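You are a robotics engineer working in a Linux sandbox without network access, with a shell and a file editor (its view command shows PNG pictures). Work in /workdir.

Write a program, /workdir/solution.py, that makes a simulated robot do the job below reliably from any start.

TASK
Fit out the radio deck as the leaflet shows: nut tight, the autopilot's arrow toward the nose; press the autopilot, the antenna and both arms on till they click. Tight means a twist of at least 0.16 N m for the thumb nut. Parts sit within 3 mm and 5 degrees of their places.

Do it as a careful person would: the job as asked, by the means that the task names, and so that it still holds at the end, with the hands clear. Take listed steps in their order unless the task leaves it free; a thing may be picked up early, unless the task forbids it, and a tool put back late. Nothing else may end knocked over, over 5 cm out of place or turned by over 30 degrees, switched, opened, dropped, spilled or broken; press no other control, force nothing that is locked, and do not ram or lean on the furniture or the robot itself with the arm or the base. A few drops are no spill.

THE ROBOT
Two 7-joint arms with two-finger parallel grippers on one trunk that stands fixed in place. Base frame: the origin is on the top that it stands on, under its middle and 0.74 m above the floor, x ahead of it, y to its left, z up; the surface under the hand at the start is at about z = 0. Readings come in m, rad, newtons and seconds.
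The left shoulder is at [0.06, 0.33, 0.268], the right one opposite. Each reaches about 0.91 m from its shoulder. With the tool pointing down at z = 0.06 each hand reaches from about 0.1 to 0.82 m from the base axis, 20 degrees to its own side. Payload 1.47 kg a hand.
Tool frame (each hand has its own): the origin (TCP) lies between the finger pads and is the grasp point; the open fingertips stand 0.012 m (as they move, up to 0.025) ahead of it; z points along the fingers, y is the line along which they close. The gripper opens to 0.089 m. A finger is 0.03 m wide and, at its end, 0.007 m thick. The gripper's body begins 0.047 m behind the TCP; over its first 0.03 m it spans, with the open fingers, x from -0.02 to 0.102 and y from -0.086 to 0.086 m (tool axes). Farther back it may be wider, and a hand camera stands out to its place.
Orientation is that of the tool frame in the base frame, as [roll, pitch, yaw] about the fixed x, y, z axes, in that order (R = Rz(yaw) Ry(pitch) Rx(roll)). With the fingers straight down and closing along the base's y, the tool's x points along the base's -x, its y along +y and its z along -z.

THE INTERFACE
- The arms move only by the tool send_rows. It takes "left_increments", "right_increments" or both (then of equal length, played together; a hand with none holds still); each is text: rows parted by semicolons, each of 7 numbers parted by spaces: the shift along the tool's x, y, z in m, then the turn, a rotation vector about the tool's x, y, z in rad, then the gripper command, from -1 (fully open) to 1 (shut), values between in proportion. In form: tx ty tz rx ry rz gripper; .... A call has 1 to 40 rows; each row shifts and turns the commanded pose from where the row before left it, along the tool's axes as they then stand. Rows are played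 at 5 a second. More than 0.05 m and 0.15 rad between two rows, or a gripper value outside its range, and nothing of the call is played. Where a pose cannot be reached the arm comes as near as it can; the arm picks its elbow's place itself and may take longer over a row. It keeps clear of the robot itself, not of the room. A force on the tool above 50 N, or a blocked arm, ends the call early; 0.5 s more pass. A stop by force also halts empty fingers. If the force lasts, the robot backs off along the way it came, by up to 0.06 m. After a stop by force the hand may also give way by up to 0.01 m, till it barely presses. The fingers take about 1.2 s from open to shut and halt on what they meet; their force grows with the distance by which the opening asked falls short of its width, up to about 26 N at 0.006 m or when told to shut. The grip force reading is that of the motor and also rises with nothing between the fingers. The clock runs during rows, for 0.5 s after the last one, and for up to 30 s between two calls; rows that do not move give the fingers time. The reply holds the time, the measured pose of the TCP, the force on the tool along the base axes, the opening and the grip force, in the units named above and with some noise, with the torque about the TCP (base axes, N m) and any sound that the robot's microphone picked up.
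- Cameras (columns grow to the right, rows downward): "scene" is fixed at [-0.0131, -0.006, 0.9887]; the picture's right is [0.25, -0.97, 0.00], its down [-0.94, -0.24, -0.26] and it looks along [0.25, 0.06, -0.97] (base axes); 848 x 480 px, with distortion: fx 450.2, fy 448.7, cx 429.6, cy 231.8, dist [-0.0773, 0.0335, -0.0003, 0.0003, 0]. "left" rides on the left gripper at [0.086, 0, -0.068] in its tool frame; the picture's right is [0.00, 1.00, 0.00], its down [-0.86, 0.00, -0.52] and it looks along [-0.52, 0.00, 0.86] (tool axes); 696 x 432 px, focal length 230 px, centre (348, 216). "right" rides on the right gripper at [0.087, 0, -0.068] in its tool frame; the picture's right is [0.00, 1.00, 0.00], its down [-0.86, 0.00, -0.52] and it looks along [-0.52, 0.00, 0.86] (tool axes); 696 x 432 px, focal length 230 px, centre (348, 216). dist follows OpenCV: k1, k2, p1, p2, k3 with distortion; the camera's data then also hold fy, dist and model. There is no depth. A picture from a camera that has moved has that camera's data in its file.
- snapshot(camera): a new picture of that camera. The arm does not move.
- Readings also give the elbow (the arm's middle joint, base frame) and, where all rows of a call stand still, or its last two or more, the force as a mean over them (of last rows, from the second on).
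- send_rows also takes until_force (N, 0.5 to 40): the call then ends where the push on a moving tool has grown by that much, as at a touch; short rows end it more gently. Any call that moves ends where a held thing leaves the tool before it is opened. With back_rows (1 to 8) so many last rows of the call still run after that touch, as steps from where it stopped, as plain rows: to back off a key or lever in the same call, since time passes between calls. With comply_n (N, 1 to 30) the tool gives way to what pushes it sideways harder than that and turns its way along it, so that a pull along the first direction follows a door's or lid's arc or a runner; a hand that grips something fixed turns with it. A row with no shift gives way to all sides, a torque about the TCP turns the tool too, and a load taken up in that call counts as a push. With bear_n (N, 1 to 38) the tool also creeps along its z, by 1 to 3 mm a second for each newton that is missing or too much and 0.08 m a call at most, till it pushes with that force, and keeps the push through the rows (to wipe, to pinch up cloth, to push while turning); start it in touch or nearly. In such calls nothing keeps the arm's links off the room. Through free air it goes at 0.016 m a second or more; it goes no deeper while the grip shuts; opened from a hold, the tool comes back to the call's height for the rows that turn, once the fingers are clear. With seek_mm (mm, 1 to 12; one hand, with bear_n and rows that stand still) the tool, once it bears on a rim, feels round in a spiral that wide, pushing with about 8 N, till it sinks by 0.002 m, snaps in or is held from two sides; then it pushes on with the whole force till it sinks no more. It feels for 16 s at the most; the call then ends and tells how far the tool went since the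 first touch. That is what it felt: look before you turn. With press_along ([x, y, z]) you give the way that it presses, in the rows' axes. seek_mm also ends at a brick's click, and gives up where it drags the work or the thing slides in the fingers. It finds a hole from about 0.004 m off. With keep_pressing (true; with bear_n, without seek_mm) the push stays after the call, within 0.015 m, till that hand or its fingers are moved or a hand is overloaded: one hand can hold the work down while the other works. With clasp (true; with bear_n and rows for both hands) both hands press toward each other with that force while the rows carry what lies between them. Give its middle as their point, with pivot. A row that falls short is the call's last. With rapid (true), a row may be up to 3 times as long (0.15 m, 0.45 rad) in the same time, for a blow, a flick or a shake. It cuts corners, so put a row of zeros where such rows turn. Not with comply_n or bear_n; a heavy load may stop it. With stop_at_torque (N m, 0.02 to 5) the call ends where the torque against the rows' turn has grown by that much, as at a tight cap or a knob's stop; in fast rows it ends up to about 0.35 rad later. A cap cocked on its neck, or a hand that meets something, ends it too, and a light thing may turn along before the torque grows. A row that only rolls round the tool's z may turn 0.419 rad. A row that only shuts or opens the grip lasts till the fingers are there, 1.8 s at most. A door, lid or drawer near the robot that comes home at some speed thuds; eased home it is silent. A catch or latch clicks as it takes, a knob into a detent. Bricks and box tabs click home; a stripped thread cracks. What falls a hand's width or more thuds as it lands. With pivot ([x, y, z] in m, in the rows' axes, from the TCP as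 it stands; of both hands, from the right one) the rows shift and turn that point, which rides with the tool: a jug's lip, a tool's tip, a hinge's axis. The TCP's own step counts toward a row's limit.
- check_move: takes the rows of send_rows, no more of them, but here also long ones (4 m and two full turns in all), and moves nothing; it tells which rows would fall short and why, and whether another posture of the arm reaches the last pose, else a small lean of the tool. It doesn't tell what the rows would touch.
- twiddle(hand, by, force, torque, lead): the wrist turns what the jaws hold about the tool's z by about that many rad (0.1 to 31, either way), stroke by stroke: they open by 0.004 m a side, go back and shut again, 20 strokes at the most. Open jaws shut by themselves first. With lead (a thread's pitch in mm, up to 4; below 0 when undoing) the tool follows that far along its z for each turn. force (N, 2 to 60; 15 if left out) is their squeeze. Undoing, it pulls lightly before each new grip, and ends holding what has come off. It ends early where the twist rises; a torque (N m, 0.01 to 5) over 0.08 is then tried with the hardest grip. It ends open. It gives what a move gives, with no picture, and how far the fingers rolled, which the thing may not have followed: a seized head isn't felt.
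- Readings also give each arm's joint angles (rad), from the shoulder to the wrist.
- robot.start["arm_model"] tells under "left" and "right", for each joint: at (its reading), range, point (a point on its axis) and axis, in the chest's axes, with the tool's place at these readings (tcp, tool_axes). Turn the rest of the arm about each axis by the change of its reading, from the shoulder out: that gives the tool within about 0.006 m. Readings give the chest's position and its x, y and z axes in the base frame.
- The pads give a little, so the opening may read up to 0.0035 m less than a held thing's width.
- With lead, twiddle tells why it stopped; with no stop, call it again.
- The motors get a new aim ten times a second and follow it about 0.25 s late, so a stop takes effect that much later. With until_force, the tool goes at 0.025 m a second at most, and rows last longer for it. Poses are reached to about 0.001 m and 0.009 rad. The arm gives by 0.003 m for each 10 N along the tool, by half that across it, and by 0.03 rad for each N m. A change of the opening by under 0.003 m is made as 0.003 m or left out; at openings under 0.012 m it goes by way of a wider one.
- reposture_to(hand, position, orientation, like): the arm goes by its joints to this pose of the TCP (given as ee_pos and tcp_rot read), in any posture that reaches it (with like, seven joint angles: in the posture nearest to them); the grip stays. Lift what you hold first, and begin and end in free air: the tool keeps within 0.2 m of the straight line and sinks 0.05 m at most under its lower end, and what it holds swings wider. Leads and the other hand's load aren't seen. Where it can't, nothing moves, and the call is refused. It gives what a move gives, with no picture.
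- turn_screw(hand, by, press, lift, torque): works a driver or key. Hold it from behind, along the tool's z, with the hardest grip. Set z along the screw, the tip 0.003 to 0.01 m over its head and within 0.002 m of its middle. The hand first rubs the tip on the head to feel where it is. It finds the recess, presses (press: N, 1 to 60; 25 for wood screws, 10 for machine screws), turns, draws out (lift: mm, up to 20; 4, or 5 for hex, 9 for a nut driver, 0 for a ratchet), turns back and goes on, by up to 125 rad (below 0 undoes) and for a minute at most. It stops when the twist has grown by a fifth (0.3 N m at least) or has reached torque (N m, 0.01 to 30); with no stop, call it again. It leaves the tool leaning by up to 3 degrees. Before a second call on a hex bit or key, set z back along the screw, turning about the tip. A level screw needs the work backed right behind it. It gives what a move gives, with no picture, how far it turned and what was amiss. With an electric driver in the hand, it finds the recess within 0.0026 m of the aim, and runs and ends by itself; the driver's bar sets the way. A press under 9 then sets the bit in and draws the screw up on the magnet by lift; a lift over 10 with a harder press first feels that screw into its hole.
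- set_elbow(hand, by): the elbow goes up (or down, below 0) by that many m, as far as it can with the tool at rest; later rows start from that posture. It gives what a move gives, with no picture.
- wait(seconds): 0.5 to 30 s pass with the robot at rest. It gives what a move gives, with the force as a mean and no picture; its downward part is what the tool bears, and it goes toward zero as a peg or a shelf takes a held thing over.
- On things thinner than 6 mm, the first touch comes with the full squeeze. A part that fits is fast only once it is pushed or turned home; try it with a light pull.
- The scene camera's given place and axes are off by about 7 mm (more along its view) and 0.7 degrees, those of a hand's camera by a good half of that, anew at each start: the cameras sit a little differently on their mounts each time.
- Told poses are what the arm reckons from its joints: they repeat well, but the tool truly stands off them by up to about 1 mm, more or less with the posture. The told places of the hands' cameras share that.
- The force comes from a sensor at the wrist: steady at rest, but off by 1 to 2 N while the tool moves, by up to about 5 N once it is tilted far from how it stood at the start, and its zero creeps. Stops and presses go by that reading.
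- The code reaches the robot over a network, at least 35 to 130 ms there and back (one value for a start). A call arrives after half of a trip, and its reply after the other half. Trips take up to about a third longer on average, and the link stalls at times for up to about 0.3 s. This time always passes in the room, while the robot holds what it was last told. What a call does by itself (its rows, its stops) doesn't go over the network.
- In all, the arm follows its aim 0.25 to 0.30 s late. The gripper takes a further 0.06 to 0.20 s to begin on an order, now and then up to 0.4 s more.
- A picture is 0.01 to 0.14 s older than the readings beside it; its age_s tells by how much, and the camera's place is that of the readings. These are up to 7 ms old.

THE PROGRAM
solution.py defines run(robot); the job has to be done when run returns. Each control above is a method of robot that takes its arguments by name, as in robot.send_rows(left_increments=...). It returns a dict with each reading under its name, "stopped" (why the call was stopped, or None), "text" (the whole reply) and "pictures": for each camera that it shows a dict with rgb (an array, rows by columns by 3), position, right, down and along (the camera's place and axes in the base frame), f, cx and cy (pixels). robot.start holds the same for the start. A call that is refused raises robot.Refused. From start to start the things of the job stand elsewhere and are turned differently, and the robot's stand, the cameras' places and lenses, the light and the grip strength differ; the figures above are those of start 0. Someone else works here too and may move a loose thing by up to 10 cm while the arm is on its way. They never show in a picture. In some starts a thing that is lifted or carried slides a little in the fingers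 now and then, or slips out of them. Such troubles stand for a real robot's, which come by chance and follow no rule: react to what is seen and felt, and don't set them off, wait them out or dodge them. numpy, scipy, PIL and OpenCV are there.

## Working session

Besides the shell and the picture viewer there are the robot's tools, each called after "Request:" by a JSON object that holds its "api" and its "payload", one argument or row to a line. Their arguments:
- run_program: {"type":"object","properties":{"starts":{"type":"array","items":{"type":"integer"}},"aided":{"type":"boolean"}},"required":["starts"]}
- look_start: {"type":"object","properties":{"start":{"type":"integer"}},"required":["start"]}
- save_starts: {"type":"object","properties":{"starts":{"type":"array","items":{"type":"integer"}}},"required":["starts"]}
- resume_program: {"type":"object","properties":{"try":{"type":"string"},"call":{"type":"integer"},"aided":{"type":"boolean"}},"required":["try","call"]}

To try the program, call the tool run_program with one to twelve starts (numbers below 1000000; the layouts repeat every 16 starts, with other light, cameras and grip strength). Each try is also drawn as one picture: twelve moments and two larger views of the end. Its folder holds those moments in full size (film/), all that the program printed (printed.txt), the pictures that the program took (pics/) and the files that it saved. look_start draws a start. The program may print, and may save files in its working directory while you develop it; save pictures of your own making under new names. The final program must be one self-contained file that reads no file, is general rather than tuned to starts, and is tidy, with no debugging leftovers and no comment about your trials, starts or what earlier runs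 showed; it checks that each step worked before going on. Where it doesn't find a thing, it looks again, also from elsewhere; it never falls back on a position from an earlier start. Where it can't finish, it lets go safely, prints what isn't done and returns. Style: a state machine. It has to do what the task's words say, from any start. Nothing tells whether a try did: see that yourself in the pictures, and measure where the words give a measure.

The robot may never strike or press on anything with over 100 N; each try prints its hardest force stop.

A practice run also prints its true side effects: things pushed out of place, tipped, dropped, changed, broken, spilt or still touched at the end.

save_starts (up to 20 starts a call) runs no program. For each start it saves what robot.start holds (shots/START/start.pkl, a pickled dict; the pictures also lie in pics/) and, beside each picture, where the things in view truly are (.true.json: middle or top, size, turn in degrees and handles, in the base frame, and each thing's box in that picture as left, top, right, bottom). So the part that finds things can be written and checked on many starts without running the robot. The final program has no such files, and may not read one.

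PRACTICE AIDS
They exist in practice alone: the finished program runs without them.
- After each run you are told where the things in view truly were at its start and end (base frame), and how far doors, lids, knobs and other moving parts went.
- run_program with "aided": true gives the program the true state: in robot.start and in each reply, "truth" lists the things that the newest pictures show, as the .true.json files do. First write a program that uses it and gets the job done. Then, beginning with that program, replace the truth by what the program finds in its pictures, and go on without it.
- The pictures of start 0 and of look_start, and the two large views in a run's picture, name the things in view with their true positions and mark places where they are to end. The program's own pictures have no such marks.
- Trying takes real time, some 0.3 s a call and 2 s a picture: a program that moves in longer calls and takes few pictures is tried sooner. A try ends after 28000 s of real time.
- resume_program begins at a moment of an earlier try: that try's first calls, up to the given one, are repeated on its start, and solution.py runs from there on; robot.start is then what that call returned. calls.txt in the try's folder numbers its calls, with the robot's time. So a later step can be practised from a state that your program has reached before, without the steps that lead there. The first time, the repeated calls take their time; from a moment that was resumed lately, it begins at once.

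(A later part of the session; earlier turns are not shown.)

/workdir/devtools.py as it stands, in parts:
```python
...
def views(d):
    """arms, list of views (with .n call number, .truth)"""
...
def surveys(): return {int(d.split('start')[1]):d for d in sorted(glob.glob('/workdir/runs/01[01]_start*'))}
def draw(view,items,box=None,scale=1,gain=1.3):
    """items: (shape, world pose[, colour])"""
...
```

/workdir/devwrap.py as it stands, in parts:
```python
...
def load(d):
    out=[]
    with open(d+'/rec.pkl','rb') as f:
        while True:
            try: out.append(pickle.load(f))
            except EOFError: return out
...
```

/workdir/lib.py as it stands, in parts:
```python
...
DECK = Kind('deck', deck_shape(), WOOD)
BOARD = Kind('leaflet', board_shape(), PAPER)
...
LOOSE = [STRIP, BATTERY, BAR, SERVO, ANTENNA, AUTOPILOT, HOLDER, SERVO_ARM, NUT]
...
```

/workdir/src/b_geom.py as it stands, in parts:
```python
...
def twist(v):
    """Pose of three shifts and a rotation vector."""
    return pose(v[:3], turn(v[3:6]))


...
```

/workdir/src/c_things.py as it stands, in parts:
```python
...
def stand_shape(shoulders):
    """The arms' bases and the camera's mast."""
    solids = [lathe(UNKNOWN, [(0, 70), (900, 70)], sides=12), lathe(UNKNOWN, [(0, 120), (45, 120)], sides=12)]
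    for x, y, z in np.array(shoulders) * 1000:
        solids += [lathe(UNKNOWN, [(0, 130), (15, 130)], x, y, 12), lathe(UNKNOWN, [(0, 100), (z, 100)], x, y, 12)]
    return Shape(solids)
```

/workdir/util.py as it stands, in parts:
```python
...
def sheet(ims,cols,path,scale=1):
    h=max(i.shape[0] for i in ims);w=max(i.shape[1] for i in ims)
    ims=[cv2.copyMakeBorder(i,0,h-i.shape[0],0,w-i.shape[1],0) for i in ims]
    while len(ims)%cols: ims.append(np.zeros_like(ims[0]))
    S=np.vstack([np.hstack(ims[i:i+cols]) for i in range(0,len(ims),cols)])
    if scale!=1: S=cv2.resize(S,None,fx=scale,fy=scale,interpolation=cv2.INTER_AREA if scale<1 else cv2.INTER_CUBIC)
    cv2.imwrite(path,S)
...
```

```bash
cd /workdir && cat src/f_arm.py src/g_find.py; cat build.py devwrap.py dev/survey.py dev/t_find.py
```

```text
# ---------------------------------------------------------------- the arms

FULL_OPENING = 0.089


class Trouble(Exception):
    """A step did not go as planned."""


def tool_pose(place, heading, lean=0.0):
    """Fingers down, the camera on the side of the heading, and the fingers leaning toward that side."""
    return pose(place, turn(Z * heading) @ turn(-Y * lean) @ np.diag([1, -1, -1]))


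def between(a, b, step=0.04, angle=0.13):
    """Poses along the straight way from a to b, without a."""
    swing = turn_vector(a[:3, :3].T @ b[:3, :3])
    shift = b[:3, 3] - a[:3, 3]
    count = int(max(1, np.ceil(np.linalg.norm(shift) / step), np.ceil(np.linalg.norm(swing) / angle)))
    return [pose(a[:3, 3] + shift * s, a[:3, :3] @ turn(swing * s)) for s in np.arange(1, count + 1) / count]


class Arm:
    """One arm with its gripper and camera: its kinematics, its readings and its controls."""

    def __init__(self, robot, name):
        model, chest = robot.start['arm_model'][name], np.array(robot.start['chest position'])
        self.robot, self.name = robot, name
        self.zero = np.array(model['at'])
        self.low, self.high = np.array(model['range']).T
        self.pivots = np.array(model['point']) + chest
        self.axes = np.array([unit(axis) for axis in model['axis']])
        self.zero_tool = pose(np.array(model['tcp']) + chest, turn(turn_vector(np.array(model['tool_axes']).T)))
        self.shoulder = self.pivots[0]
        self.read(robot.start)
        self.aim, self.asked = self.tool, FULL_OPENING
        self.mount = inverse(self.tool) @ camera_pose(robot.start['pictures'][name])
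        self.mount_error = np.eye(4)
        self.calibrated, self.table_tone = False, None

    def forward(self, joints):
        """The tool's poses and the joints' places and axes for rows of joint angles."""
        axes, shift = np.tile(np.eye(3), (len(joints), 1, 1)), np.zeros((len(joints), 3))
        places, directions = [], []
        for pivot, axis, angles in zip(self.pivots, self.axes, (joints - self.zero).T[:, :, None, None]):
            places.append(axes @ pivot + shift)
            directions.append(axes @ axis)
            axes = axes @ (np.eye(3) + np.sin(angles) * skew(axis) + (1 - np.cos(angles)) * skew(axis) @ skew(axis))
            shift = places[-1] - axes @ pivot
        motion = np.tile(np.eye(4), (len(joints), 1, 1))
        motion[:, :3, :3], motion[:, :3, 3] = axes, shift
        return motion @ self.zero_tool, np.stack(places, 1), np.stack(directions, 1)

    def solve(self, tools):
        """Joint angles for tool poses with the elbow up, and whether they keep clear of the joints' ends."""
        tools = np.reshape(tools, (-1, 4, 4))
        wrist = tools[:, :3, 3] - 0.27 * tools[:, :3, 2] - self.shoulder
        joints = np.tile([0, 0, 0, 2.0, 0, 1.1, 0], (len(tools), 1))
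        joints[:, 0] = np.arctan2(wrist[:, 1], wrist[:, 0]) * self.axes[0, 2]
        free = [0, 1, 3, 4, 5]
        for _ in range(16):
            now, places, axes = self.forward(joints)
            slopes = np.concatenate([np.cross(axes, now[:, None, :3, 3] - places),
                                     0.3 * np.cross(axes, now[:, None, :3, 2])], 2)[:, free]
            miss = np.c_[(tools - now)[:, :3, 3], 0.3 * (tools - now)[:, :3, 2]]
            step = np.linalg.solve(slopes @ slopes.transpose(0, 2, 1) + 2e-5 * np.eye(5), slopes @ miss[:, :, None])[:, :, 0]
            joints[:, free] += step / np.maximum(1, np.abs(step).max(1, keepdims=True) / 0.4)
        sine = (np.cross(now[:, :3, 0], tools[:, :3, 0]) * axes[:, 6]).sum(1)
        joints[:, 6] = np.arctan2(sine, (now[:, :3, 0] * tools[:, :3, 0]).sum(1))
        low = np.maximum(self.low + 0.1, [-2.2, -9, -9, 0.65, -1.9, 0.12, -2.85])
        high = np.minimum(self.high - 0.03, [2.2, 9, 9, 9, 1.9, 9, 2.85])
        return joints, (np.abs(miss).max(1) < 5e-4) & (joints > low).all(1) & (joints < high).all(1)

    def links(self, joints):
        """Points along the arm's links, from the shoulder to the gripper's flange, for rows of joint angles."""
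        tools, places, _ = self.forward(joints)
        knots = np.concatenate([places[:, [1, 3, 5, 6]], (tools[:, :3, 3] - 0.14 * tools[:, :3, 2])[:, None]], 1)
        spots = np.r_[np.arange(0, 2, 0.2), 2, 3, 3.5, 3.999]
        index, share = spots.astype(int), (spots % 1)[:, None]
        return knots[:, index] * (1 - share) + knots[:, index + 1] * share

    def read(self, reply):
        def reading(key):
            return np.array(reply[f'{self.name}_{key}'])
        self.tool = pose(reading('ee_pos'), Rotation.from_euler('xyz', reading('tcp_rot')).as_matrix())
        self.joints, self.force, self.torque = reading('joint angles'), reading('ft_force'), reading('torque')
        self.opening, self.squeeze = float(reading('opening')), float(reading('finger_force'))
        self.stopped, self.text = reply.get('stopped'), reply.get('text', '')

    def rows(self, poses):
        steps = [inverse(a) @ b for a, b in zip([self.aim, *poses], poses)]
        command = np.clip(1 - 2 * self.asked / FULL_OPENING, -1, 1)
        return ';'.join(' '.join(f'{v:.6f}' for v in (*s[:3, 3], *turn_vector(s[:3, :3]), command)) for s in steps)

    def play(self, poses, **options):
        """Moves through the poses; tells whether the tool got to the last."""
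        for first in range(0, len(poses), 40):
            piece = poses[first:first + 40]
            self.read(self.robot.send_rows(**{f'{self.name}_increments': self.rows(piece)}, **options))
            self.aim = piece[-1]
            miss = inverse(self.aim) @ self.tool
            if self.stopped or np.linalg.norm(miss[:3, 3]) > 0.006 or np.linalg.norm(turn_vector(miss[:3, :3])) > 0.05:
                self.aim = self.tool
                return False
        return True

    def line(self, target, step=0.04, **options):
        return self.play(between(self.aim, target, step), **options)

    def grip(self, opening):
        self.asked = opening
        self.play([self.aim])

    def reposture(self, target):
        """Goes by the joints to the elbow-up posture at the target."""
        with warnings.catch_warnings():
            warnings.simplefilter('ignore')
            angles = Rotation.from_matrix(target[:3, :3]).as_euler('xyz')
        try:
            self.read(self.robot.reposture_to(hand=self.name, position=target[:3, 3].tolist(), orientation=angles.tolist(),
                                              like=self.solve(target)[0][0].tolist()))
        except self.robot.Refused:
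            return False
        self.aim = self.tool if self.stopped else target
        return not self.stopped

    def look(self):
        return View(self.robot.snapshot(camera=self.name)['pictures'][self.name], self)
# ---------------------------------------------------------------- finding things

class Sighting:
    """A pose of a thing, fitted to pictures, and how well they bear it out."""

    def __init__(self, kind, place, views, spread=(0.006, 0.006, 0.0004, 0.003, 0.003, 0.15), reaches=(4, 2.5, 2)):
        about = pose(apply(place, kind.shape.middle))

        def moved(x):
            return about @ twist(x) @ inverse(about) @ place

        def target(view):
            from_base = inverse(view.pose)
            return view, kind.shape, lambda x: from_base @ moved(x), lambda x: view.scene

        x, self.covariance, support = fit([target(view) for view in views], spread, reaches, 2 + 20 * kind.shape.radius)
        self.pose = moved(x)
        good, edges = support.sum(0)
        gain, self.pixels, whole = sum(view.weigh(kind.shape, self.pose) for view in views)
        self.support, self.agreement = good / max(edges, 12), gain / max(self.pixels, 30)
        self.share = self.pixels / max(whole, 1)
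        self.score = gain + 2 * (good - 0.6 * edges)
        self.sound = self.support > 0.55 and self.agreement > 0.25


def grid(*lines):
    return np.stack(np.meshgrid(*lines, indexing='ij'), -1).reshape(-1, len(lines))


def flat_poses(rows):
    """Poses on the table for rows of x, y and yaw."""
    t = np.tile(np.eye(4), (len(rows), 1, 1))
    t[:, :2, 3] = rows[:, :2]
    t[:, 0, 0] = t[:, 1, 1] = np.cos(rows[:, 2])
    t[:, 1, 0] = np.sin(rows[:, 2])
    t[:, 0, 1] = -t[:, 1, 0]
    return t


def climb(kind, rest, row, steps, views):
    """Improves the x, y and yaw of a resting thing by the colours alone; returns the evidence and the pose."""
    for shrink in (0.5, 0.25):
        rows = row + grid(*[(-1, 0, 1)] * 3) * steps * shrink
        scores = sum(view.rate(kind.skin, flat_poses(rows) @ rest) for view in views)
        row = rows[scores.argmax()]
    return scores.max(), flat_poses(row[None])[0] @ rest


def best_views(views, spot, radius, count=3):
    """The pictures that show most of the surroundings of a spot."""
    ring = np.array(spot) + grid((-0.5, 0, 0.5), (-0.5, 0, 0.5), [0]) * radius
    worth = []
    for view in views:
        seen = apply(inverse(view.pose), ring)
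        worth.append(view.behind(seen)[3].mean() ** 2 / (seen[4] ** 2).sum())
    return [views[k] for k in np.argsort(worth)[::-1][:count] if worth[k] > 0.15 * max(worth)]


def seeds(kind, views, zone, count):
    """Spots within the zone (lowest and highest x and y) where the pictures have much of the kind's unexplained colour."""
    xs, ys = (np.arange(low, high, 0.002) for low, high in np.transpose(zone))
    height = np.clip(apply(kind.rests[0], kind.anchor)[2], 0.01, 0.022)
    points, total, weight = grid(xs, ys, [height]), 0, 1e-6
    for view in views:
        seen = apply(inverse(view.pose), points)
        gain, in_sight = view.evidence(seen, kind.colour)
        nearness = in_sight / (seen ** 2).sum(1)
        total, weight = total + np.maximum(gain, 0) * nearness, weight + nearness
    blur = np.clip(kind.shape.radius / 3, 0.004, 0.012) / 0.002
    amount = ndimage.gaussian_filter((total / weight).reshape(len(xs), len(ys)), blur)
    peaks = np.flatnonzero((amount == ndimage.maximum_filter(amount, int(4 * blur))) & (amount > 0.04))
    return points[peaks[np.argsort(-amount.ravel()[peaks])[:count]]]


def search_at(kind, spot, views, levels=(0,)):
    """The best sighting of a thing of this kind that lies still near the spot, on any side and on any of the levels."""
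    views = best_views(views, spot, kind.shape.radius)
    if not views:
        return None
    step = min(kind.shape.radius / 4, 0.012)
    steps, finalists = np.array([step, step, rad(15)]), []
    for level in levels:
        for rest in kind.rests:
            rest = shifted(rest, Z * level - apply(rest, kind.anchor) * (1, 1, 0))
            arc = 360 // len(kind.symmetries) if abs(rest[2, 2]) > 0.99 else 360
            rows = grid(*[np.arange(-2, 3)] * 2, np.arange(arc // 15)) * steps + (*spot[:2], 0)
            scores = sum(view.rate(kind.skin, flat_poses(rows) @ rest) for view in views)
            best = rows[scores.argmax()]
            finalists.append(climb(kind, rest, best, steps, views))
            if arc == 360:
                other = rows[np.where(np.cos(rows[:, 2] - best[2]) < -0.5, scores, -np.inf).argmax()]
                finalists.append(climb(kind, rest, other, steps, views))
    finalists = sorted(((sum(view.weigh(kind.shape, place)[0] for view in views), place) for _, place in finalists),
                       key=lambda entry: -entry[0])
    sightings = [Sighting(kind, place, views) for gain, place in finalists[:4] if gain > max(0.7 * finalists[0][0], 0)]
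    return max(sightings, key=lambda sighting: sighting.score, default=None)


def search(kind, views, zone, count=4, levels=(0,)):
    """The best sound sighting of a thing of this kind within the zone."""
    sightings = [search_at(kind, spot, views, levels) for spot in seeds(kind, views, zone, count)]
    for s in sightings: s and note(kind.name, 'at', s.pose[:3, 3], f'up {s.pose[2, 2]:.2f} score {s.score:.0f} agree {s.agreement:.2f} support {s.support:.2f} px {s.pixels:.0f} share {s.share:.2f}')  #dev
    return max((s for s in sightings if s and s.sound), key=lambda s: s.support * s.agreement, default=None)


def find_standing(kind, views, xs, ys, yaws):
    """The best pose of a large upright thing among these places and turns, with the evidence for it."""
    rows = grid(xs, ys, yaws)
    scores = sum(np.concatenate([view.rate(kind.skin, flat_poses(piece)) for piece in np.array_split(rows, 20)])
                 for view in views)
    steps = np.array([line[1] - line[0] for line in (xs, ys, yaws)])
    return climb(kind, np.eye(4), rows[scores.argmax()], steps, views)
def note(*a): pass  #dev
"""dev: python build.py [final | dev [extra.py]]  -> solution.py ; also writes lib.py for offline use"""
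import glob,sys
parts=[open(f).read().strip('\n') for f in sorted(glob.glob('/workdir/src/*.py'))]
code='\n\n\n'.join(parts)+'\n'
open('/workdir/lib.py','w').write(code)
mode=sys.argv[1] if len(sys.argv)>1 else 'lib'
if mode=='final':
    code=''.join(l for l in code.splitlines(True) if not l.rstrip().endswith('#dev'))
    open('/workdir/solution.py','w').write(code)
elif mode=='dev':
    extra=open(sys.argv[2]).read() if len(sys.argv)>2 else ''
    open('/workdir/solution.py','w').write(code+'\n'+extra+'\nimport sys; sys.path.insert(0,"/workdir")\nimport devwrap; run=devwrap.wrap(run,globals())\n')
"""dev: records every call/reply in rec.pkl (pictures as png bytes) and writes log.txt; can replay"""
import pickle,time,cv2,numpy as np,traceback
np.set_printoptions(suppress=True,linewidth=220,precision=4)
def pack(r):
    r=dict(r); r['pictures']={c:dict(p,rgb=cv2.imencode('.png',p['rgb'])[1]) for c,p in (r.get('pictures') or {}).items() if c!='scene'}; return r
def unpack(r):
    r=dict(r); r['pictures']={c:dict(p,rgb=cv2.imdecode(p['rgb'],1)) for c,p in r['pictures'].items()}; return r
def load(d):
    out=[]
    with open(d+'/rec.pkl','rb') as f:
        while True:
            try: out.append(pickle.load(f))
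            except EOFError: return out
class Rec:
    def __init__(s,robot,log):
        s._r=robot; s.start=robot.start; s.Refused=robot.Refused; s._f=open('rec.pkl','wb'); s._log=log; s._n=0; s._p=0
        pickle.dump(('start',{},pack(robot.start)),s._f)
    def __getattr__(s,name):
        fn=getattr(s._r,name)
        def call(**kw):
            s._n+=1
            try: r=fn(**kw)
            except s.Refused as e:
                pickle.dump((name,kw,str(e)),s._f); s._f.flush(); s._log(f'  #{s._n} {name} REFUSED {e}'); raise
            pickle.dump((name,kw,pack(r)),s._f); s._f.flush()
            s._log(describe(s._n,name,kw,r)); return r
        return call
def describe(n,name,kw,r):
    h=kw.get('hand') or kw.get('camera') or ('left' if 'left_increments' in kw else 'right')
    if name=='snapshot': return f'  #{n} snap {h}'
    if name=='check_move': return f'  #{n} check {r["text"][:200]}'
    o={k:v for k,v in kw.items() if 'increments' not in k and k not in('hand','position','orientation','like')}
    rows=len(kw.get(h+'_increments','').split(';'))
    odd=[l for l in r['text'].split('\n') if l.strip() and not l.startswith(('left_','right_','clock','chest','truth'))]
    return f'  #{n} {name} {h[0]} n={rows} {o or ""} t={r["clock"]} p={r[h+"_ee_pos"]} f={r[h+"_ft_force"]} w={r[h+"_opening"]} q3={r[h+"_joint angles"][2]} {r["stopped"] or ""} | '+' '.join(odd)[:400]
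def wrap(run,g):
    def wrapped(robot):
        f=open('log.txt','w'); t0=time.process_time()
        def log(*a): print(*a,file=f); f.flush()
        g['note']=log
        try: run(Rec(robot,log))
        except Exception: log(traceback.format_exc()); raise
        finally: log('cpu',round(time.process_time()-t0,1))
    return wrapped
class Diverged(BaseException): pass
class Replay:
    class Refused(Exception): pass
    def __init__(s,d,stop=None,verbose=False): s._c=load(d); s.start=unpack(s._c[0][2]); s._n=0; s._stop=stop; s._v=verbose
    def __getattr__(s,name):
        def call(**kw):
            s._n+=1
            if s._n>=len(s._c) or s._n==s._stop: raise Diverged('end')
            n,k,r=s._c[s._n]
            if n!=name: raise Diverged(f'{s._n} {name} vs {n}')
            if isinstance(r,str): raise s.Refused(r)
            if s._v: print(describe(s._n,name,k,r))
            return unpack(r)
        return call
def run(robot):
    L,R=Arm(robot,'left'),Arm(robot,'right')
    for a in (R,L):
        a.line(shifted(a.aim,(0,0,max(0.01,0.34-a.aim[2,3]))))
    R.reposture(tool_pose((0.30,-0.33,0.42),0))
    L.reposture(tool_pose((0.33,0.22,0.32),0,rad(31))); v=L.look()
    import json,glob
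    # room offset from the truth of start
    off={(0.0,0.0):(0,4,6),(0.05,.25):(1,11),(0,.3):(13,),(.05,.15):(8,9,10),(0,.1):(2,),(.05,.05):(3,5,7,12,14,15)}
    import pickle
    best=min(range(16),key=lambda s:np.abs(np.array(pickle.load(open(f'/workdir/shots/{s}/start.pkl','rb'))['left_ee_pos']+pickle.load(open(f'/workdir/shots/{s}/start.pkl','rb'))['right_ee_pos'])-(robot.start['left_ee_pos']+robot.start['right_ee_pos'])).sum())
    dx,dy=[k for k,v in off.items() if best in v][0]
    note('layout',best,dx,dy)
    D=flat_pose(.3117+dx,.0406+dy,0)
    def go(t):
        q,ok=L.solve([L.aim,t]); note('go',t[:3,3],q[1],ok,L.joints)
        if not ok[1]: return
        n=int(np.abs(q[1]-q[0]).max()/0.02)+2
        P=L.forward(q[0]+np.linspace(0,1,n)[:,None]*(q[1]-q[0]))[0]
        out=[];last=L.aim
        for a,b in zip(P,P[1:]):
            d=inverse(last)@b
            if np.linalg.norm(d[:3,3])>0.045 or np.linalg.norm(turn_vector(d[:3,:3]))>0.14: out.append(a); last=a
        L.play(out+between(last,t)); L.look()
    c=apply(D,(0,0.085,0.15)); az=np.arctan2(c[1]-0.33,c[0]-0.06)
    for h in (-110,0,110): go(tool_pose(c,az+rad(h)))
    for y in (-0.14,0.09,0.32): go(tool_pose(apply(D,(0.03,y,0.23)),0))
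    for y in (0.28,-0.06): go(tool_pose(apply(D,(0.08,y,0.26)),0,rad(31)))
from label import *
import lib
cal=pickle.load(open('dev/cal.pkl','rb')); S=surveys()
NM={'peg strip':'peg strip','antenna holder':'antenna holder','servo':'tail servo','battery':'battery pack','antenna':'satellite antenna'}
verbose=len(sys.argv)>2
if verbose: lib.note=lambda *a:print('    ',*a)
for s in map(int,sys.argv[1].split(',')):
    t0=time.time(); arms,V=views(S[s]); t1=time.time()
    stand=Thing(Kind('stand',stand_shape([a.shoulder for a in arms.values()]),UNKNOWN),np.eye(4))
    sc,D=find_standing(DECK,V[:1],np.arange(0.2,0.5,0.015),np.arange(-0.2,0.6,0.015),rad(np.arange(-24,25,6)))
    t2=time.time(); print('START',s,'deck',round(sc),((inverse(cal[s][1])@D)[:2,3]*1000).round(),round(np.degrees(np.arctan2(D[1,0],D[0,0])),1))
    arms['left'].mount_error=twist(cal[s][0][:6]); D=cal[s][1]
    things=[stand,Thing(DECK,D)]
    for v in V: v.expect(things)
    TT={(t['name'],tuple(t['centre'])):t for v in V for t in v.truth if 'centre' in t}
    for k in range(3):
        sc,B=find_standing(BOARD,[V[0],V[7],V[8]],D[0,3]+np.arange(0.1,0.3,0.015),D[1,3]+np.arange(-0.7,0.9,0.04),rad([-8,0,8]))
        sg=Sighting(BOARD,B,[V[0],V[7],V[8]],(0.01,0.02,0.0004,0.003,0.003,0.05),(12,8,5,3))
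        print('  board',round(sc),apply(B,(.0965,0,0))[:2].round(3),apply(sg.pose,(.0965,0,0))[:2].round(3),round(np.degrees(np.arctan2(sg.pose[1,0],sg.pose[0,0])),1),round(sg.support,2),round(sg.agreement,2),[(c[:2],t['yaw']+90) for (n,c),t in TT.items() if n=='radio deck leaflet'] if k==0 else '')
        things.append(Thing(BOARD,sg.pose))
        for v in V: v.add(BOARD.shape,sg.pose)
    t3=time.time()
    zone=[(0.04,D[1,3]-0.29),(D[0,3]+0.25,D[1,3]+0.42)]
    for kind in LOOSE:
        for _ in range(kind.count):
            g=search(kind,V,zone)
            if g is None: print('  ',kind.name,'NOT FOUND'); continue
            for v in V: v.add(kind.shape,g.pose)
            things.append(Thing(kind,g.pose))
            c=apply(g.pose,kind.shape.middle); tr=min([t for (n,_),t in TT.items() if n==NM.get(kind.name,kind.name)],key=lambda t:np.linalg.norm(t['centre']-c))
            e=(c-tr['centre'])*1000; tilt=np.degrees(np.arccos(g.pose[2,2].clip(-1,1))); dy=wrap(np.arctan2(g.pose[1,0],g.pose[0,0])-rad(tr['yaw']+SH[tr['name']][1])); n=len(kind.symmetries)
            dy=0 if n>2 else np.degrees(wrap(dy*n)/n)
            bad=np.abs(e).max()>2.5 or abs(tilt-tr['tilt'])>6 or abs(dy)>5
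            if bad or verbose or g.support<0.75 or g.agreement<0.4: print('  ',kind.name,'BAD' if bad else '',e.round(1),f'tilt {tilt:.0f}/{tr["tilt"]} dyaw {dy:.1f} sup {g.support:.2f} agr {g.agreement:.2f}')
    print('  time',np.round([t1-t0,t2-t1,t3-t2,time.time()-t3],1))
    pickle.dump([(t.kind.name,t.pose) for t in things],open(f'dev/found{s}.pkl','wb'))
```

```bash
cd /workdir && git add -A . >/dev/null 2>&1; cat .gitignore 2>/dev/null; du -sh .git runs shots; cat devtools.py util.py py
```

```text
475M	runs
69M	shots
import sys,glob,pickle,time; sys.path.insert(0,'/workdir')
from lib import *
import lib,devwrap
from util import sheet
OFF={s:k for k,v in {(0.0,0.0):(0,4,6),(0.05,.25):(1,11),(0,.3):(13,),(.05,.15):(8,9,10),(0,.1):(2,),(.05,.05):(3,5,7,12,14,15)}.items() for s in v}
def true_deck(s): return flat_pose(.3117+OFF[s%16][0],.0406+OFF[s%16][1],0)
def views(d):
    """arms, list of views (with .n call number, .truth)"""
    c=devwrap.load(d)
    class R: start=devwrap.unpack(c[0][2])
    arms={h:Arm(R,h) for h in ('left','right')}; out=[]
    for i,(n,k,r) in enumerate(c[1:],1):
        if isinstance(r,str): continue
        if n=='snapshot' and k['camera'] in arms:
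            v=View(devwrap.unpack(r)['pictures'][k['camera']],arms[k['camera']]); v.n=i; v.truth=r.get('truth'); out.append(v)
        elif 'left_ee_pos' in r:
            for a in arms.values(): a.read(r)
    return arms,out
def surveys(): return {int(d.split('start')[1]):d for d in sorted(glob.glob('/workdir/runs/01[01]_start*'))}
def draw(view,items,box=None,scale=1,gain=1.3):
    """items: (shape, world pose[, colour])"""
    im=(view.rgb[:,:,::-1]*gain).clip(0,255).astype('u1')
    if box is None: box=(0,0,im.shape[1],im.shape[0])
    x0,y0,x1,y1=[max(0,int(b)) for b in box]
    im=cv2.resize(im[y0:y1,x0:x1],None,fx=scale,fy=scale,interpolation=cv2.INTER_CUBIC)
    for it in items:
        t=inverse(view.pose)@it[1]; o=Outline(view,it[0],t,(),max(1,4/scale))
        for p in (o.pixels+0.5-(x0,y0))*scale-0.5:
            cv2.circle(im,(int(round(p[0]*8)),int(round(p[1]*8))),5,it[2] if len(it)>2 else (0,255,0),-1,cv2.LINE_AA,3)
    return im
def crop(view,shape,t,size=240,m=1.5,items=None,gain=1.5):
    c=apply(inverse(view.pose)@t,shape.middle); u=view.project(c); r=max(12,shape.radius/c[2]*view.f*m)
    return draw(view,[(shape,t)] if items is None else items,(u[0]-r,u[1]-r,u[0]+r,u[1]+r),size/(2*r),gain)
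def ortho(v,T,x0,x1,y0,y1,z,res=0.4):
    U,V=np.meshgrid(np.arange(y1,y0,-res),np.arange(x1,x0,-res))
    P=apply(inverse(v.pose)@T,np.dstack([V,U,np.full_like(U,z)])/1000)
    im=(v.sample(v.project(P))[:,:,::-1]*1.3).clip(0,255).astype('u1').copy()
    for y in range(int(np.ceil(y0/10))*10+10,y1,10):
        c=int((y1-y)/res); im[::6,c]=(0,255,255)
        if y%20==0: cv2.putText(im,str(y),(c-10,12),0,0.35,(0,0,255))
    for x in range(int(np.ceil(x0/10))*10+10,x1,10):
        r=int((x1-x)/res); im[r,::6]=(0,255,255); cv2.putText(im,str(x),(2,r+4),0,0.35,(0,0,255))
    return im
import pickle,numpy as np,cv2
def load(p):
    d=pickle.load(open(p,'rb')); return list(d['pictures'].values())[0]
def rectify(pic,o,u,v,w,h,res):
    """o: top-left corner; u: right dir, v: down dir; w,h in m"""
    U,V=np.meshgrid(np.arange(0,w,res),np.arange(0,h,res))
    P=o+U[...,None]*u+V[...,None]*v-pic['position']
    z=P@pic['along']; x=P@pic['right']/z*pic['f']+pic['cx']; y=P@pic['down']/z*pic['f']+pic['cy']
    return cv2.remap(pic['rgb'][:,:,::-1],x.astype('f4'),y.astype('f4'),cv2.INTER_CUBIC)
def sheet(ims,cols,path,scale=1):
    h=max(i.shape[0] for i in ims);w=max(i.shape[1] for i in ims)
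    ims=[cv2.copyMakeBorder(i,0,h-i.shape[0],0,w-i.shape[1],0) for i in ims]
    while len(ims)%cols: ims.append(np.zeros_like(ims[0]))
    S=np.vstack([np.hstack(ims[i:i+cols]) for i in range(0,len(ims),cols)])
    if scale!=1: S=cv2.resize(S,None,fx=scale,fy=scale,interpolation=cv2.INTER_AREA if scale<1 else cv2.INTER_CUBIC)
    cv2.imwrite(path,S)
def bgr(p): return p['rgb'][:,:,::-1].copy()
#!/bin/sh
cd /workdir; export OMP_NUM_THREADS=1 OPENBLAS_NUM_THREADS=1; PYTHONPATH=/workdir:/workdir/dev:$PYTHONPATH exec python "$@"
```

View /workdir/start0/pics/000_scene.png

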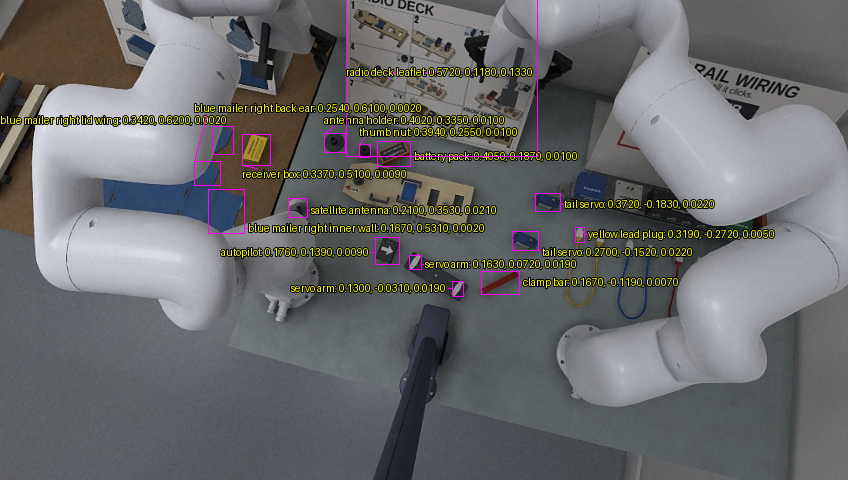

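```bash
cd /workdir && python build.py && (./py dev/t_find.py 0,1,2,3,4,5 > /tmp/a.txt 2>&1 & ./py dev/t_find.py 6,7,8,9,11,13 > /tmp/b.txt 2>&1; wait; cat /tmp/a.txt /tmp/b.txt | grep -v "board\|peg strip BAD \[ *-\?0\|time" | cut -c1-150)
```

```text
START 0 deck 4831 [-3.  3.] -1.5
   peg strip BAD [-1.7 -0.1 -3.1] tilt 0/0 dyaw -0.1 sup 0.96 agr 0.49
   antenna NOT FOUND
   servo arm NOT FOUND
START 1 deck 4677 [-4.  4.] -1.5
   battery  [-1.7  0.9  0.2] tilt 0/0 dyaw 0.5 sup 0.87 agr 0.33
   antenna BAD [ -71.4 -246.2   -6.7] tilt 70/90 dyaw 0.0 sup 0.75 agr 0.61
   servo arm NOT FOUND
   servo arm NOT FOUND
START 2 deck 4818 [-4.  2.] 1.5
   peg strip BAD [-1.4 -1.7 -3.1] tilt 0/0 dyaw 0.2 sup 0.94 agr 0.44
   antenna  [ 0.1 -1.3  0.3] tilt 90/90 dyaw 0.0 sup 0.98 agr 0.39
   servo arm BAD [374.4  22.1   0. ] tilt 0/0 dyaw -12.0 sup 0.67 agr 0.60
START 3 deck 4663 [-1.  2.] 1.5
   peg strip BAD [-2.6  0.3 -3.2] tilt 0/0 dyaw -0.5 sup 0.94 agr 0.47
   battery  [-0.9  0.1  0.1] tilt 0/0 dyaw 0.3 sup 0.85 agr 0.38
   antenna NOT FOUND
   autopilot NOT FOUND
   servo arm NOT FOUND
   servo arm NOT FOUND
START 4 deck 4208 [ 1. -8.] 3.0
   peg strip BAD [-1.9  0.4 -3. ] tilt 0/0 dyaw -0.2 sup 0.88 agr 0.46
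   antenna BAD [-385.7  -65.7    7.8] tilt 0/90 dyaw 0.0 sup 0.72 agr 0.59
   thumb nut BAD [-341.8 -240.2   -0.5] tilt 60/90 dyaw 0.0 sup 0.58 agr 0.63
START 5 deck 4873 [-5. -2.] 0.0
   peg strip BAD [-1.5  0.2 -3.1] tilt 0/0 dyaw -0.5 sup 0.97 agr 0.44
   thumb nut BAD [-22.9 -93.5   1.7] tilt 90/62 dyaw 0.0 sup 0.58 agr 0.62
START 6 deck 4904 [-4. -0.] -1.5
   peg strip BAD [-1.4  0.4 -2.9] tilt 0/0 dyaw -0.1 sup 0.84 agr 0.44
   battery  [-0.2 -0.3  0.1] tilt 0/0 dyaw 0.0 sup 0.78 agr 0.40
   antenna BAD [  87.8 -515.7   -6.8] tilt 70/90 dyaw 0.0 sup 0.59 agr 0.29
   servo arm  [-0.5  0.3  0. ] tilt 0/0 dyaw 1.7 sup 0.73 agr 0.52
START 7 deck 4802 [ 0. -1.] 0.0
   peg strip BAD [-1.9 -0.4 -3.2] tilt 0/0 dyaw 0.6 sup 0.94 agr 0.42
   antenna  [-1.1  0.3  0.3] tilt 90/90 dyaw 0.0 sup 0.96 agr 0.37
START 8 deck 4891 [-1. -4.] 1.5
   peg strip BAD [-1.2 -0.2 -2.9] tilt 0/0 dyaw 0.1 sup 0.81 agr 0.46
   antenna BAD [-274.7 -177.1   -6.7] tilt 70/90 dyaw 0.0 sup 0.64 agr 0.61
START 9 deck 5011 [ 3. -4.] 0.0
   clamp bar NOT FOUND
   antenna BAD [-375.5  123.    -6.7] tilt 70/90 dyaw 0.0 sup 0.71 agr 0.60
   servo arm NOT FOUND
   thumb nut  [-0.7  0.1 -0. ] tilt 0/0 dyaw 0.0 sup 0.75 agr 0.28
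START 11 deck 4552 [ 2. -3.] 0.0
   battery  [-0.  -0.1  0. ] tilt 0/0 dyaw -0.1 sup 0.83 agr 0.31
   antenna BAD [ -60.8 -175.1   -6.7] tilt 70/90 dyaw 0.0 sup 0.67 agr 0.60
START 13 deck 4575 [-0. -4.] 0.0
   clamp bar  [ 0.9  0.8 -0.6] tilt 0/0 dyaw -0.4 sup 0.73 agr 0.26
```

```bash
cd /workdir && (./py dev/t_find.py 0,3 v > /tmp/a.txt 2>&1 & ./py dev/t_find.py 9,1 v > /tmp/b.txt 2>&1; wait; cat /tmp/a.txt /tmp/b.txt | grep "START\|antenna at\|antenna  \|antenna N\|antenna B\|servo arm\|autopilot\|clamp" | cut -c1-150)
cat > dev/show_found.py <<'E'
from devtools import *
cal=pickle.load(open('dev/cal.pkl','rb')); S=surveys()
s=int(sys.argv[1]); arms,V=views(S[s]); arms['left'].mount_error=twist(cal[s][0][:6])
K={k.name:k for k in LOOSE+[DECK,BOARD]}
f=pickle.load(open(f'dev/found{s}.pkl','rb'))
items=[(K[n].shape if n in K else stand_shape([a.shoulder for a in arms.values()]),p) for n,p in f]
sheet([draw(V[i],items) for i in map(int,sys.argv[2].split(','))],2,'view/a.png')
E
./py dev/show_found.py 3 0,4,5,6,2,7
```

```text
START 0 deck 4831 [-3.  3.] -1.5
     clamp bar at [ 0.1668 -0.1186 -0.0001] up 1.00 score 1871 agree 0.58 support 0.96 px 2988 share 0.81
   clamp bar  [-0.2  0.4 -0.7] tilt 0/0 dyaw 0.0 sup 0.96 agr 0.58
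     antenna at [ 0.1159  0.2993 -0.    ] up 1.00 score 1165 agree 0.59 support 0.50 px 1970 share 1.00
     antenna at [ 0.0634 -0.3186  0.0042] up 0.35 score 681 agree 0.62 support 0.00 px 1098 share 0.69
     antenna at [ 0.4542 -0.2415  0.0041] up 0.35 score 786 agree 0.21 support 0.50 px 3951 share 0.90
   antenna NOT FOUND
     autopilot at [ 0.0564 -0.0165  0.025 ] up 0.00 score 2004 agree 0.64 support 0.60 px 3111 share 0.99
     autopilot at [0.4009 0.3384 0.017 ] up -1.00 score 222 agree 0.06 support 0.38 px 5391 share 1.00
     autopilot at [0.1753 0.14   0.0004] up 1.00 score 3758 agree 0.45 support 0.94 px 7860 share 0.93
     autopilot at [0.3904 0.2336 0.018 ] up -0.00 score 155 agree 0.06 support 0.34 px 3609 share 0.93
   autopilot  [-0.7  1.  -0.1] tilt 0/0 dyaw 0.0 sup 0.94 agr 0.45
     servo arm at [0.1156 0.3026 0.014 ] up 1.00 score 292 agree 0.65 support 0.00 px 450 share 1.00
     servo arm at [0.1149 0.3362 0.014 ] up 1.00 score 286 agree 0.65 support 0.00 px 443 share 1.00
     servo arm at [0.078  0.2762 0.014 ] up 1.00 score 222 agree 0.61 support 0.00 px 369 share 1.00
     servo arm at [ 0.1289 -0.0305  0.0141] up 1.00 score 417 agree 0.52 support 0.96 px 703 share 0.94
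   servo arm  [-1.1  0.5  0.1] tilt 0/0 dyaw -0.3 sup 0.96 agr 0.52
     servo arm at [0.1156 0.3026 0.014 ] up 1.00 score 292 agree 0.65 support 0.00 px 450 share 1.00
     servo arm at [0.1149 0.3362 0.014 ] up 1.00 score 286 agree 0.65 support 0.00 px 443 share 1.00
     servo arm at [0.078  0.2762 0.014 ] up 1.00 score 222 agree 0.61 support 0.00 px 369 share 1.00
     servo arm at [0.0842 0.3815 0.014 ] up 1.00 score 137 agree 0.60 support 0.00 px 228 share 1.00
   servo arm NOT FOUND
START 3 deck 4663 [-1.  2.] 1.5
     clamp bar at [ 0.2543  0.3359 -0.0001] up 1.00 score 1451 agree 0.56 support 0.94 px 2408 share 0.94
   clamp bar  [ 0.3 -0.1 -0.7] tilt 0/0 dyaw -0.0 sup 0.94 agr 0.56
     antenna at [ 0.1246  0.3102 -0.    ] up 1.00 score 1059 agree 0.60 support 0.29 px 1792 share 1.00
     antenna at [0.5912 0.258  0.0042] up 0.35 score 2238 agree 0.36 support 0.27 px 6493 share 0.98
     antenna at [0.587  0.1524 0.0042] up 0.35 score 885 agree 0.28 support 0.36 px 3448 share 0.99
     antenna at [0.5801 0.4317 0.0042] up 0.35 score 636 agree 0.37 support 0.32 px 1880 share 1.00
   antenna NOT FOUND
     autopilot at [0.054 0.012 0.018] up 0.00 score 1864 agree 0.58 support 0.17 px 3200 share 0.89
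     autopilot at [0.0544 0.0092 0.018 ] up 0.00 score 1770 agree 0.58 support 0.17 px 3050 share 0.89
     autopilot at [0.4533 0.3866 0.017 ] up -1.00 score 542 agree 0.11 support 0.35 px 5893 share 1.00
     autopilot at [0.0419 0.4918 0.018 ] up 0.00 score 771 agree 0.45 support 0.28 px 1845 share 0.91
   autopilot NOT FOUND
     servo arm at [0.132  0.3124 0.014 ] up 1.00 score 258 agree 0.60 support 0.00 px 431 share 1.00
     servo arm at [0.5407 0.2448 0.014 ] up 1.00 score 885 agree 0.63 support 0.21 px 1566 share 1.00
     servo arm at [0.5338 0.1484 0.0141] up 1.00 score 520 agree 0.61 support 0.43 px 913 share 1.00
     servo arm at [0.5359 0.2027 0.0141] up 1.00 score 709 agree 0.64 support 0.44 px 1167 share 1.00
   servo arm NOT FOUND
     servo arm at [0.132  0.3124 0.014 ] up 1.00 score 258 agree 0.60 support 0.00 px 431 share 1.00
     servo arm at [0.5407 0.2448 0.014 ] up 1.00 score 885 agree 0.63 support 0.21 px 1566 share 1.00
     servo arm at [0.5338 0.1484 0.0141] up 1.00 score 520 agree 0.61 support 0.43 px 913 share 1.00
     servo arm at [0.5359 0.2027 0.0141] up 1.00 score 709 agree 0.64 support 0.44 px 1167 share 1.00
   servo arm NOT FOUND
START 9 deck 5011 [ 3. -4.] 0.0
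     clamp bar at [ 0.1956  0.5366 -0.    ] up 1.00 score 450 agree 0.24 support 0.71 px 1764 share 1.00
     clamp bar at [ 0.1954  0.5366 -0.    ] up 1.00 score 449 agree 0.24 support 0.71 px 1765 share 1.00
   clamp bar NOT FOUND
     antenna at [0.07   0.329  0.0042] up 0.35 score 5167 agree 0.60 support 0.71 px 8551 share 0.86
     antenna at [0.0024 0.6312 0.0212] up 0.00 score 369 agree 0.41 support 0.32 px 978 share 1.00
     antenna at [ 0.6511 -0.1661  0.0042] up 0.35 score 250 agree 0.58 support 0.20 px 461 share 0.33
   antenna BAD [-375.5  123.    -6.7] tilt 70/90 dyaw 0.0 sup 0.71 agr 0.60
     autopilot at [0.3734 0.5295 0.0001] up 1.00 score 2190 agree 0.48 support 0.98 px 4190 share 1.00
     autopilot at [0.0284 0.0211 0.025 ] up 0.00 score 812 agree 0.28 support 0.00 px 2868 share 0.97
     autopilot at [0.0282 0.6187 0.025 ] up 0.00 score 565 agree 0.46 support 0.38 px 1288 share 1.00
   autopilot  [-0.6  0.5 -0.4] tilt 0/0 dyaw -0.2 sup 0.98 agr 0.48
     servo arm at [0.1093 0.36   0.    ] up 1.00 score 534 agree 0.62 support 0.00 px 857 share 0.96
     servo arm at [0.086  0.2864 0.014 ] up 1.00 score 653 agree 0.63 support 0.00 px 1033 share 0.94
     servo arm at [0.1636 0.1975 0.014 ] up 1.00 score 464 agree 0.56 support 0.83 px 765 share 0.97
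     servo arm at [ 0.6141 -0.1216  0.006 ] up 0.00 score 63 agree 0.54 support 0.50 px 117 share 0.91
   servo arm  [-0.4  0.5  0. ] tilt 0/0 dyaw 0.8 sup 0.83 agr 0.56
     servo arm at [0.1093 0.36   0.    ] up 1.00 score 534 agree 0.62 support 0.00 px 857 share 0.96
     servo arm at [0.086  0.2864 0.014 ] up 1.00 score 653 agree 0.63 support 0.00 px 1033 share 0.94
     servo arm at [ 0.6141 -0.1216  0.006 ] up 0.00 score 63 agree 0.54 support 0.50 px 117 share 0.91
     servo arm at [0.0446 0.6182 0.006 ] up -0.00 score 225 agree 0.46 support 0.48 px 526 share 0.90
   servo arm NOT FOUND
START 1 deck 4677 [-4.  4.] -1.5
     clamp bar at [0.2503 0.1432 0.0001] up 1.00 score 1220 agree 0.55 support 0.99 px 1998 share 0.93
   clamp bar  [-0.7  1.2 -0.5] tilt 0/0 dyaw 0.1 sup 0.99 agr 0.55
     antenna at [0.069  0.3308 0.0042] up 0.35 score 5176 agree 0.61 support 0.75 px 8543 share 0.87
     antenna at [0.0264 0.7629 0.0042] up 0.35 score 532 agree 0.43 support 0.25 px 1354 share 0.92
     antenna at [0.5805 0.5792 0.0042] up 0.35 score 1860 agree 0.38 support 0.33 px 5134 share 0.89
     antenna at [0.579  0.4056 0.0042] up 0.35 score 708 agree 0.22 support 0.33 px 3603 share 0.99
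   antenna BAD [ -71.4 -246.2   -6.7] tilt 70/90 dyaw 0.0 sup 0.75 agr 0.61
     autopilot at [0.0498 0.0096 0.025 ] up 0.00 score 999 agree 0.61 support 0.00 px 1636 share 0.83
     autopilot at [0.3591 0.5424 0.0002] up 1.00 score 1852 agree 0.47 support 0.97 px 3658 share 0.77
     autopilot at [0.449  0.5809 0.017 ] up -1.00 score 161 agree 0.04 support 0.57 px 4309 share 1.00
   autopilot  [-0.9  1.4 -0.3] tilt 0/0 dyaw -0.1 sup 0.97 agr 0.47
     servo arm at [0.1083 0.306  0.014 ] up 1.00 score 558 agree 0.62 support 0.00 px 905 share 0.82
     servo arm at [0.0903 0.3727 0.014 ] up 1.00 score 594 agree 0.61 support 0.00 px 974 share 0.92
     servo arm at [0.0982 0.2937 0.014 ] up 1.00 score 248 agree 0.60 support 0.00 px 415 share 0.99
     servo arm at [0.0698 0.7193 0.014 ] up 1.00 score 143 agree 0.45 support 0.46 px 358 share 1.00
   servo arm NOT FOUND
     servo arm at [0.1083 0.306  0.014 ] up 1.00 score 558 agree 0.62 support 0.00 px 905 share 0.82
     servo arm at [0.0903 0.3727 0.014 ] up 1.00 score 594 agree 0.61 support 0.00 px 974 share 0.92
     servo arm at [0.0982 0.2937 0.014 ] up 1.00 score 248 agree 0.60 support 0.00 px 415 share 0.99
     servo arm at [0.0698 0.7193 0.014 ] up 1.00 score 143 agree 0.45 support 0.46 px 358 share 1.00
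   servo arm NOT FOUND
```

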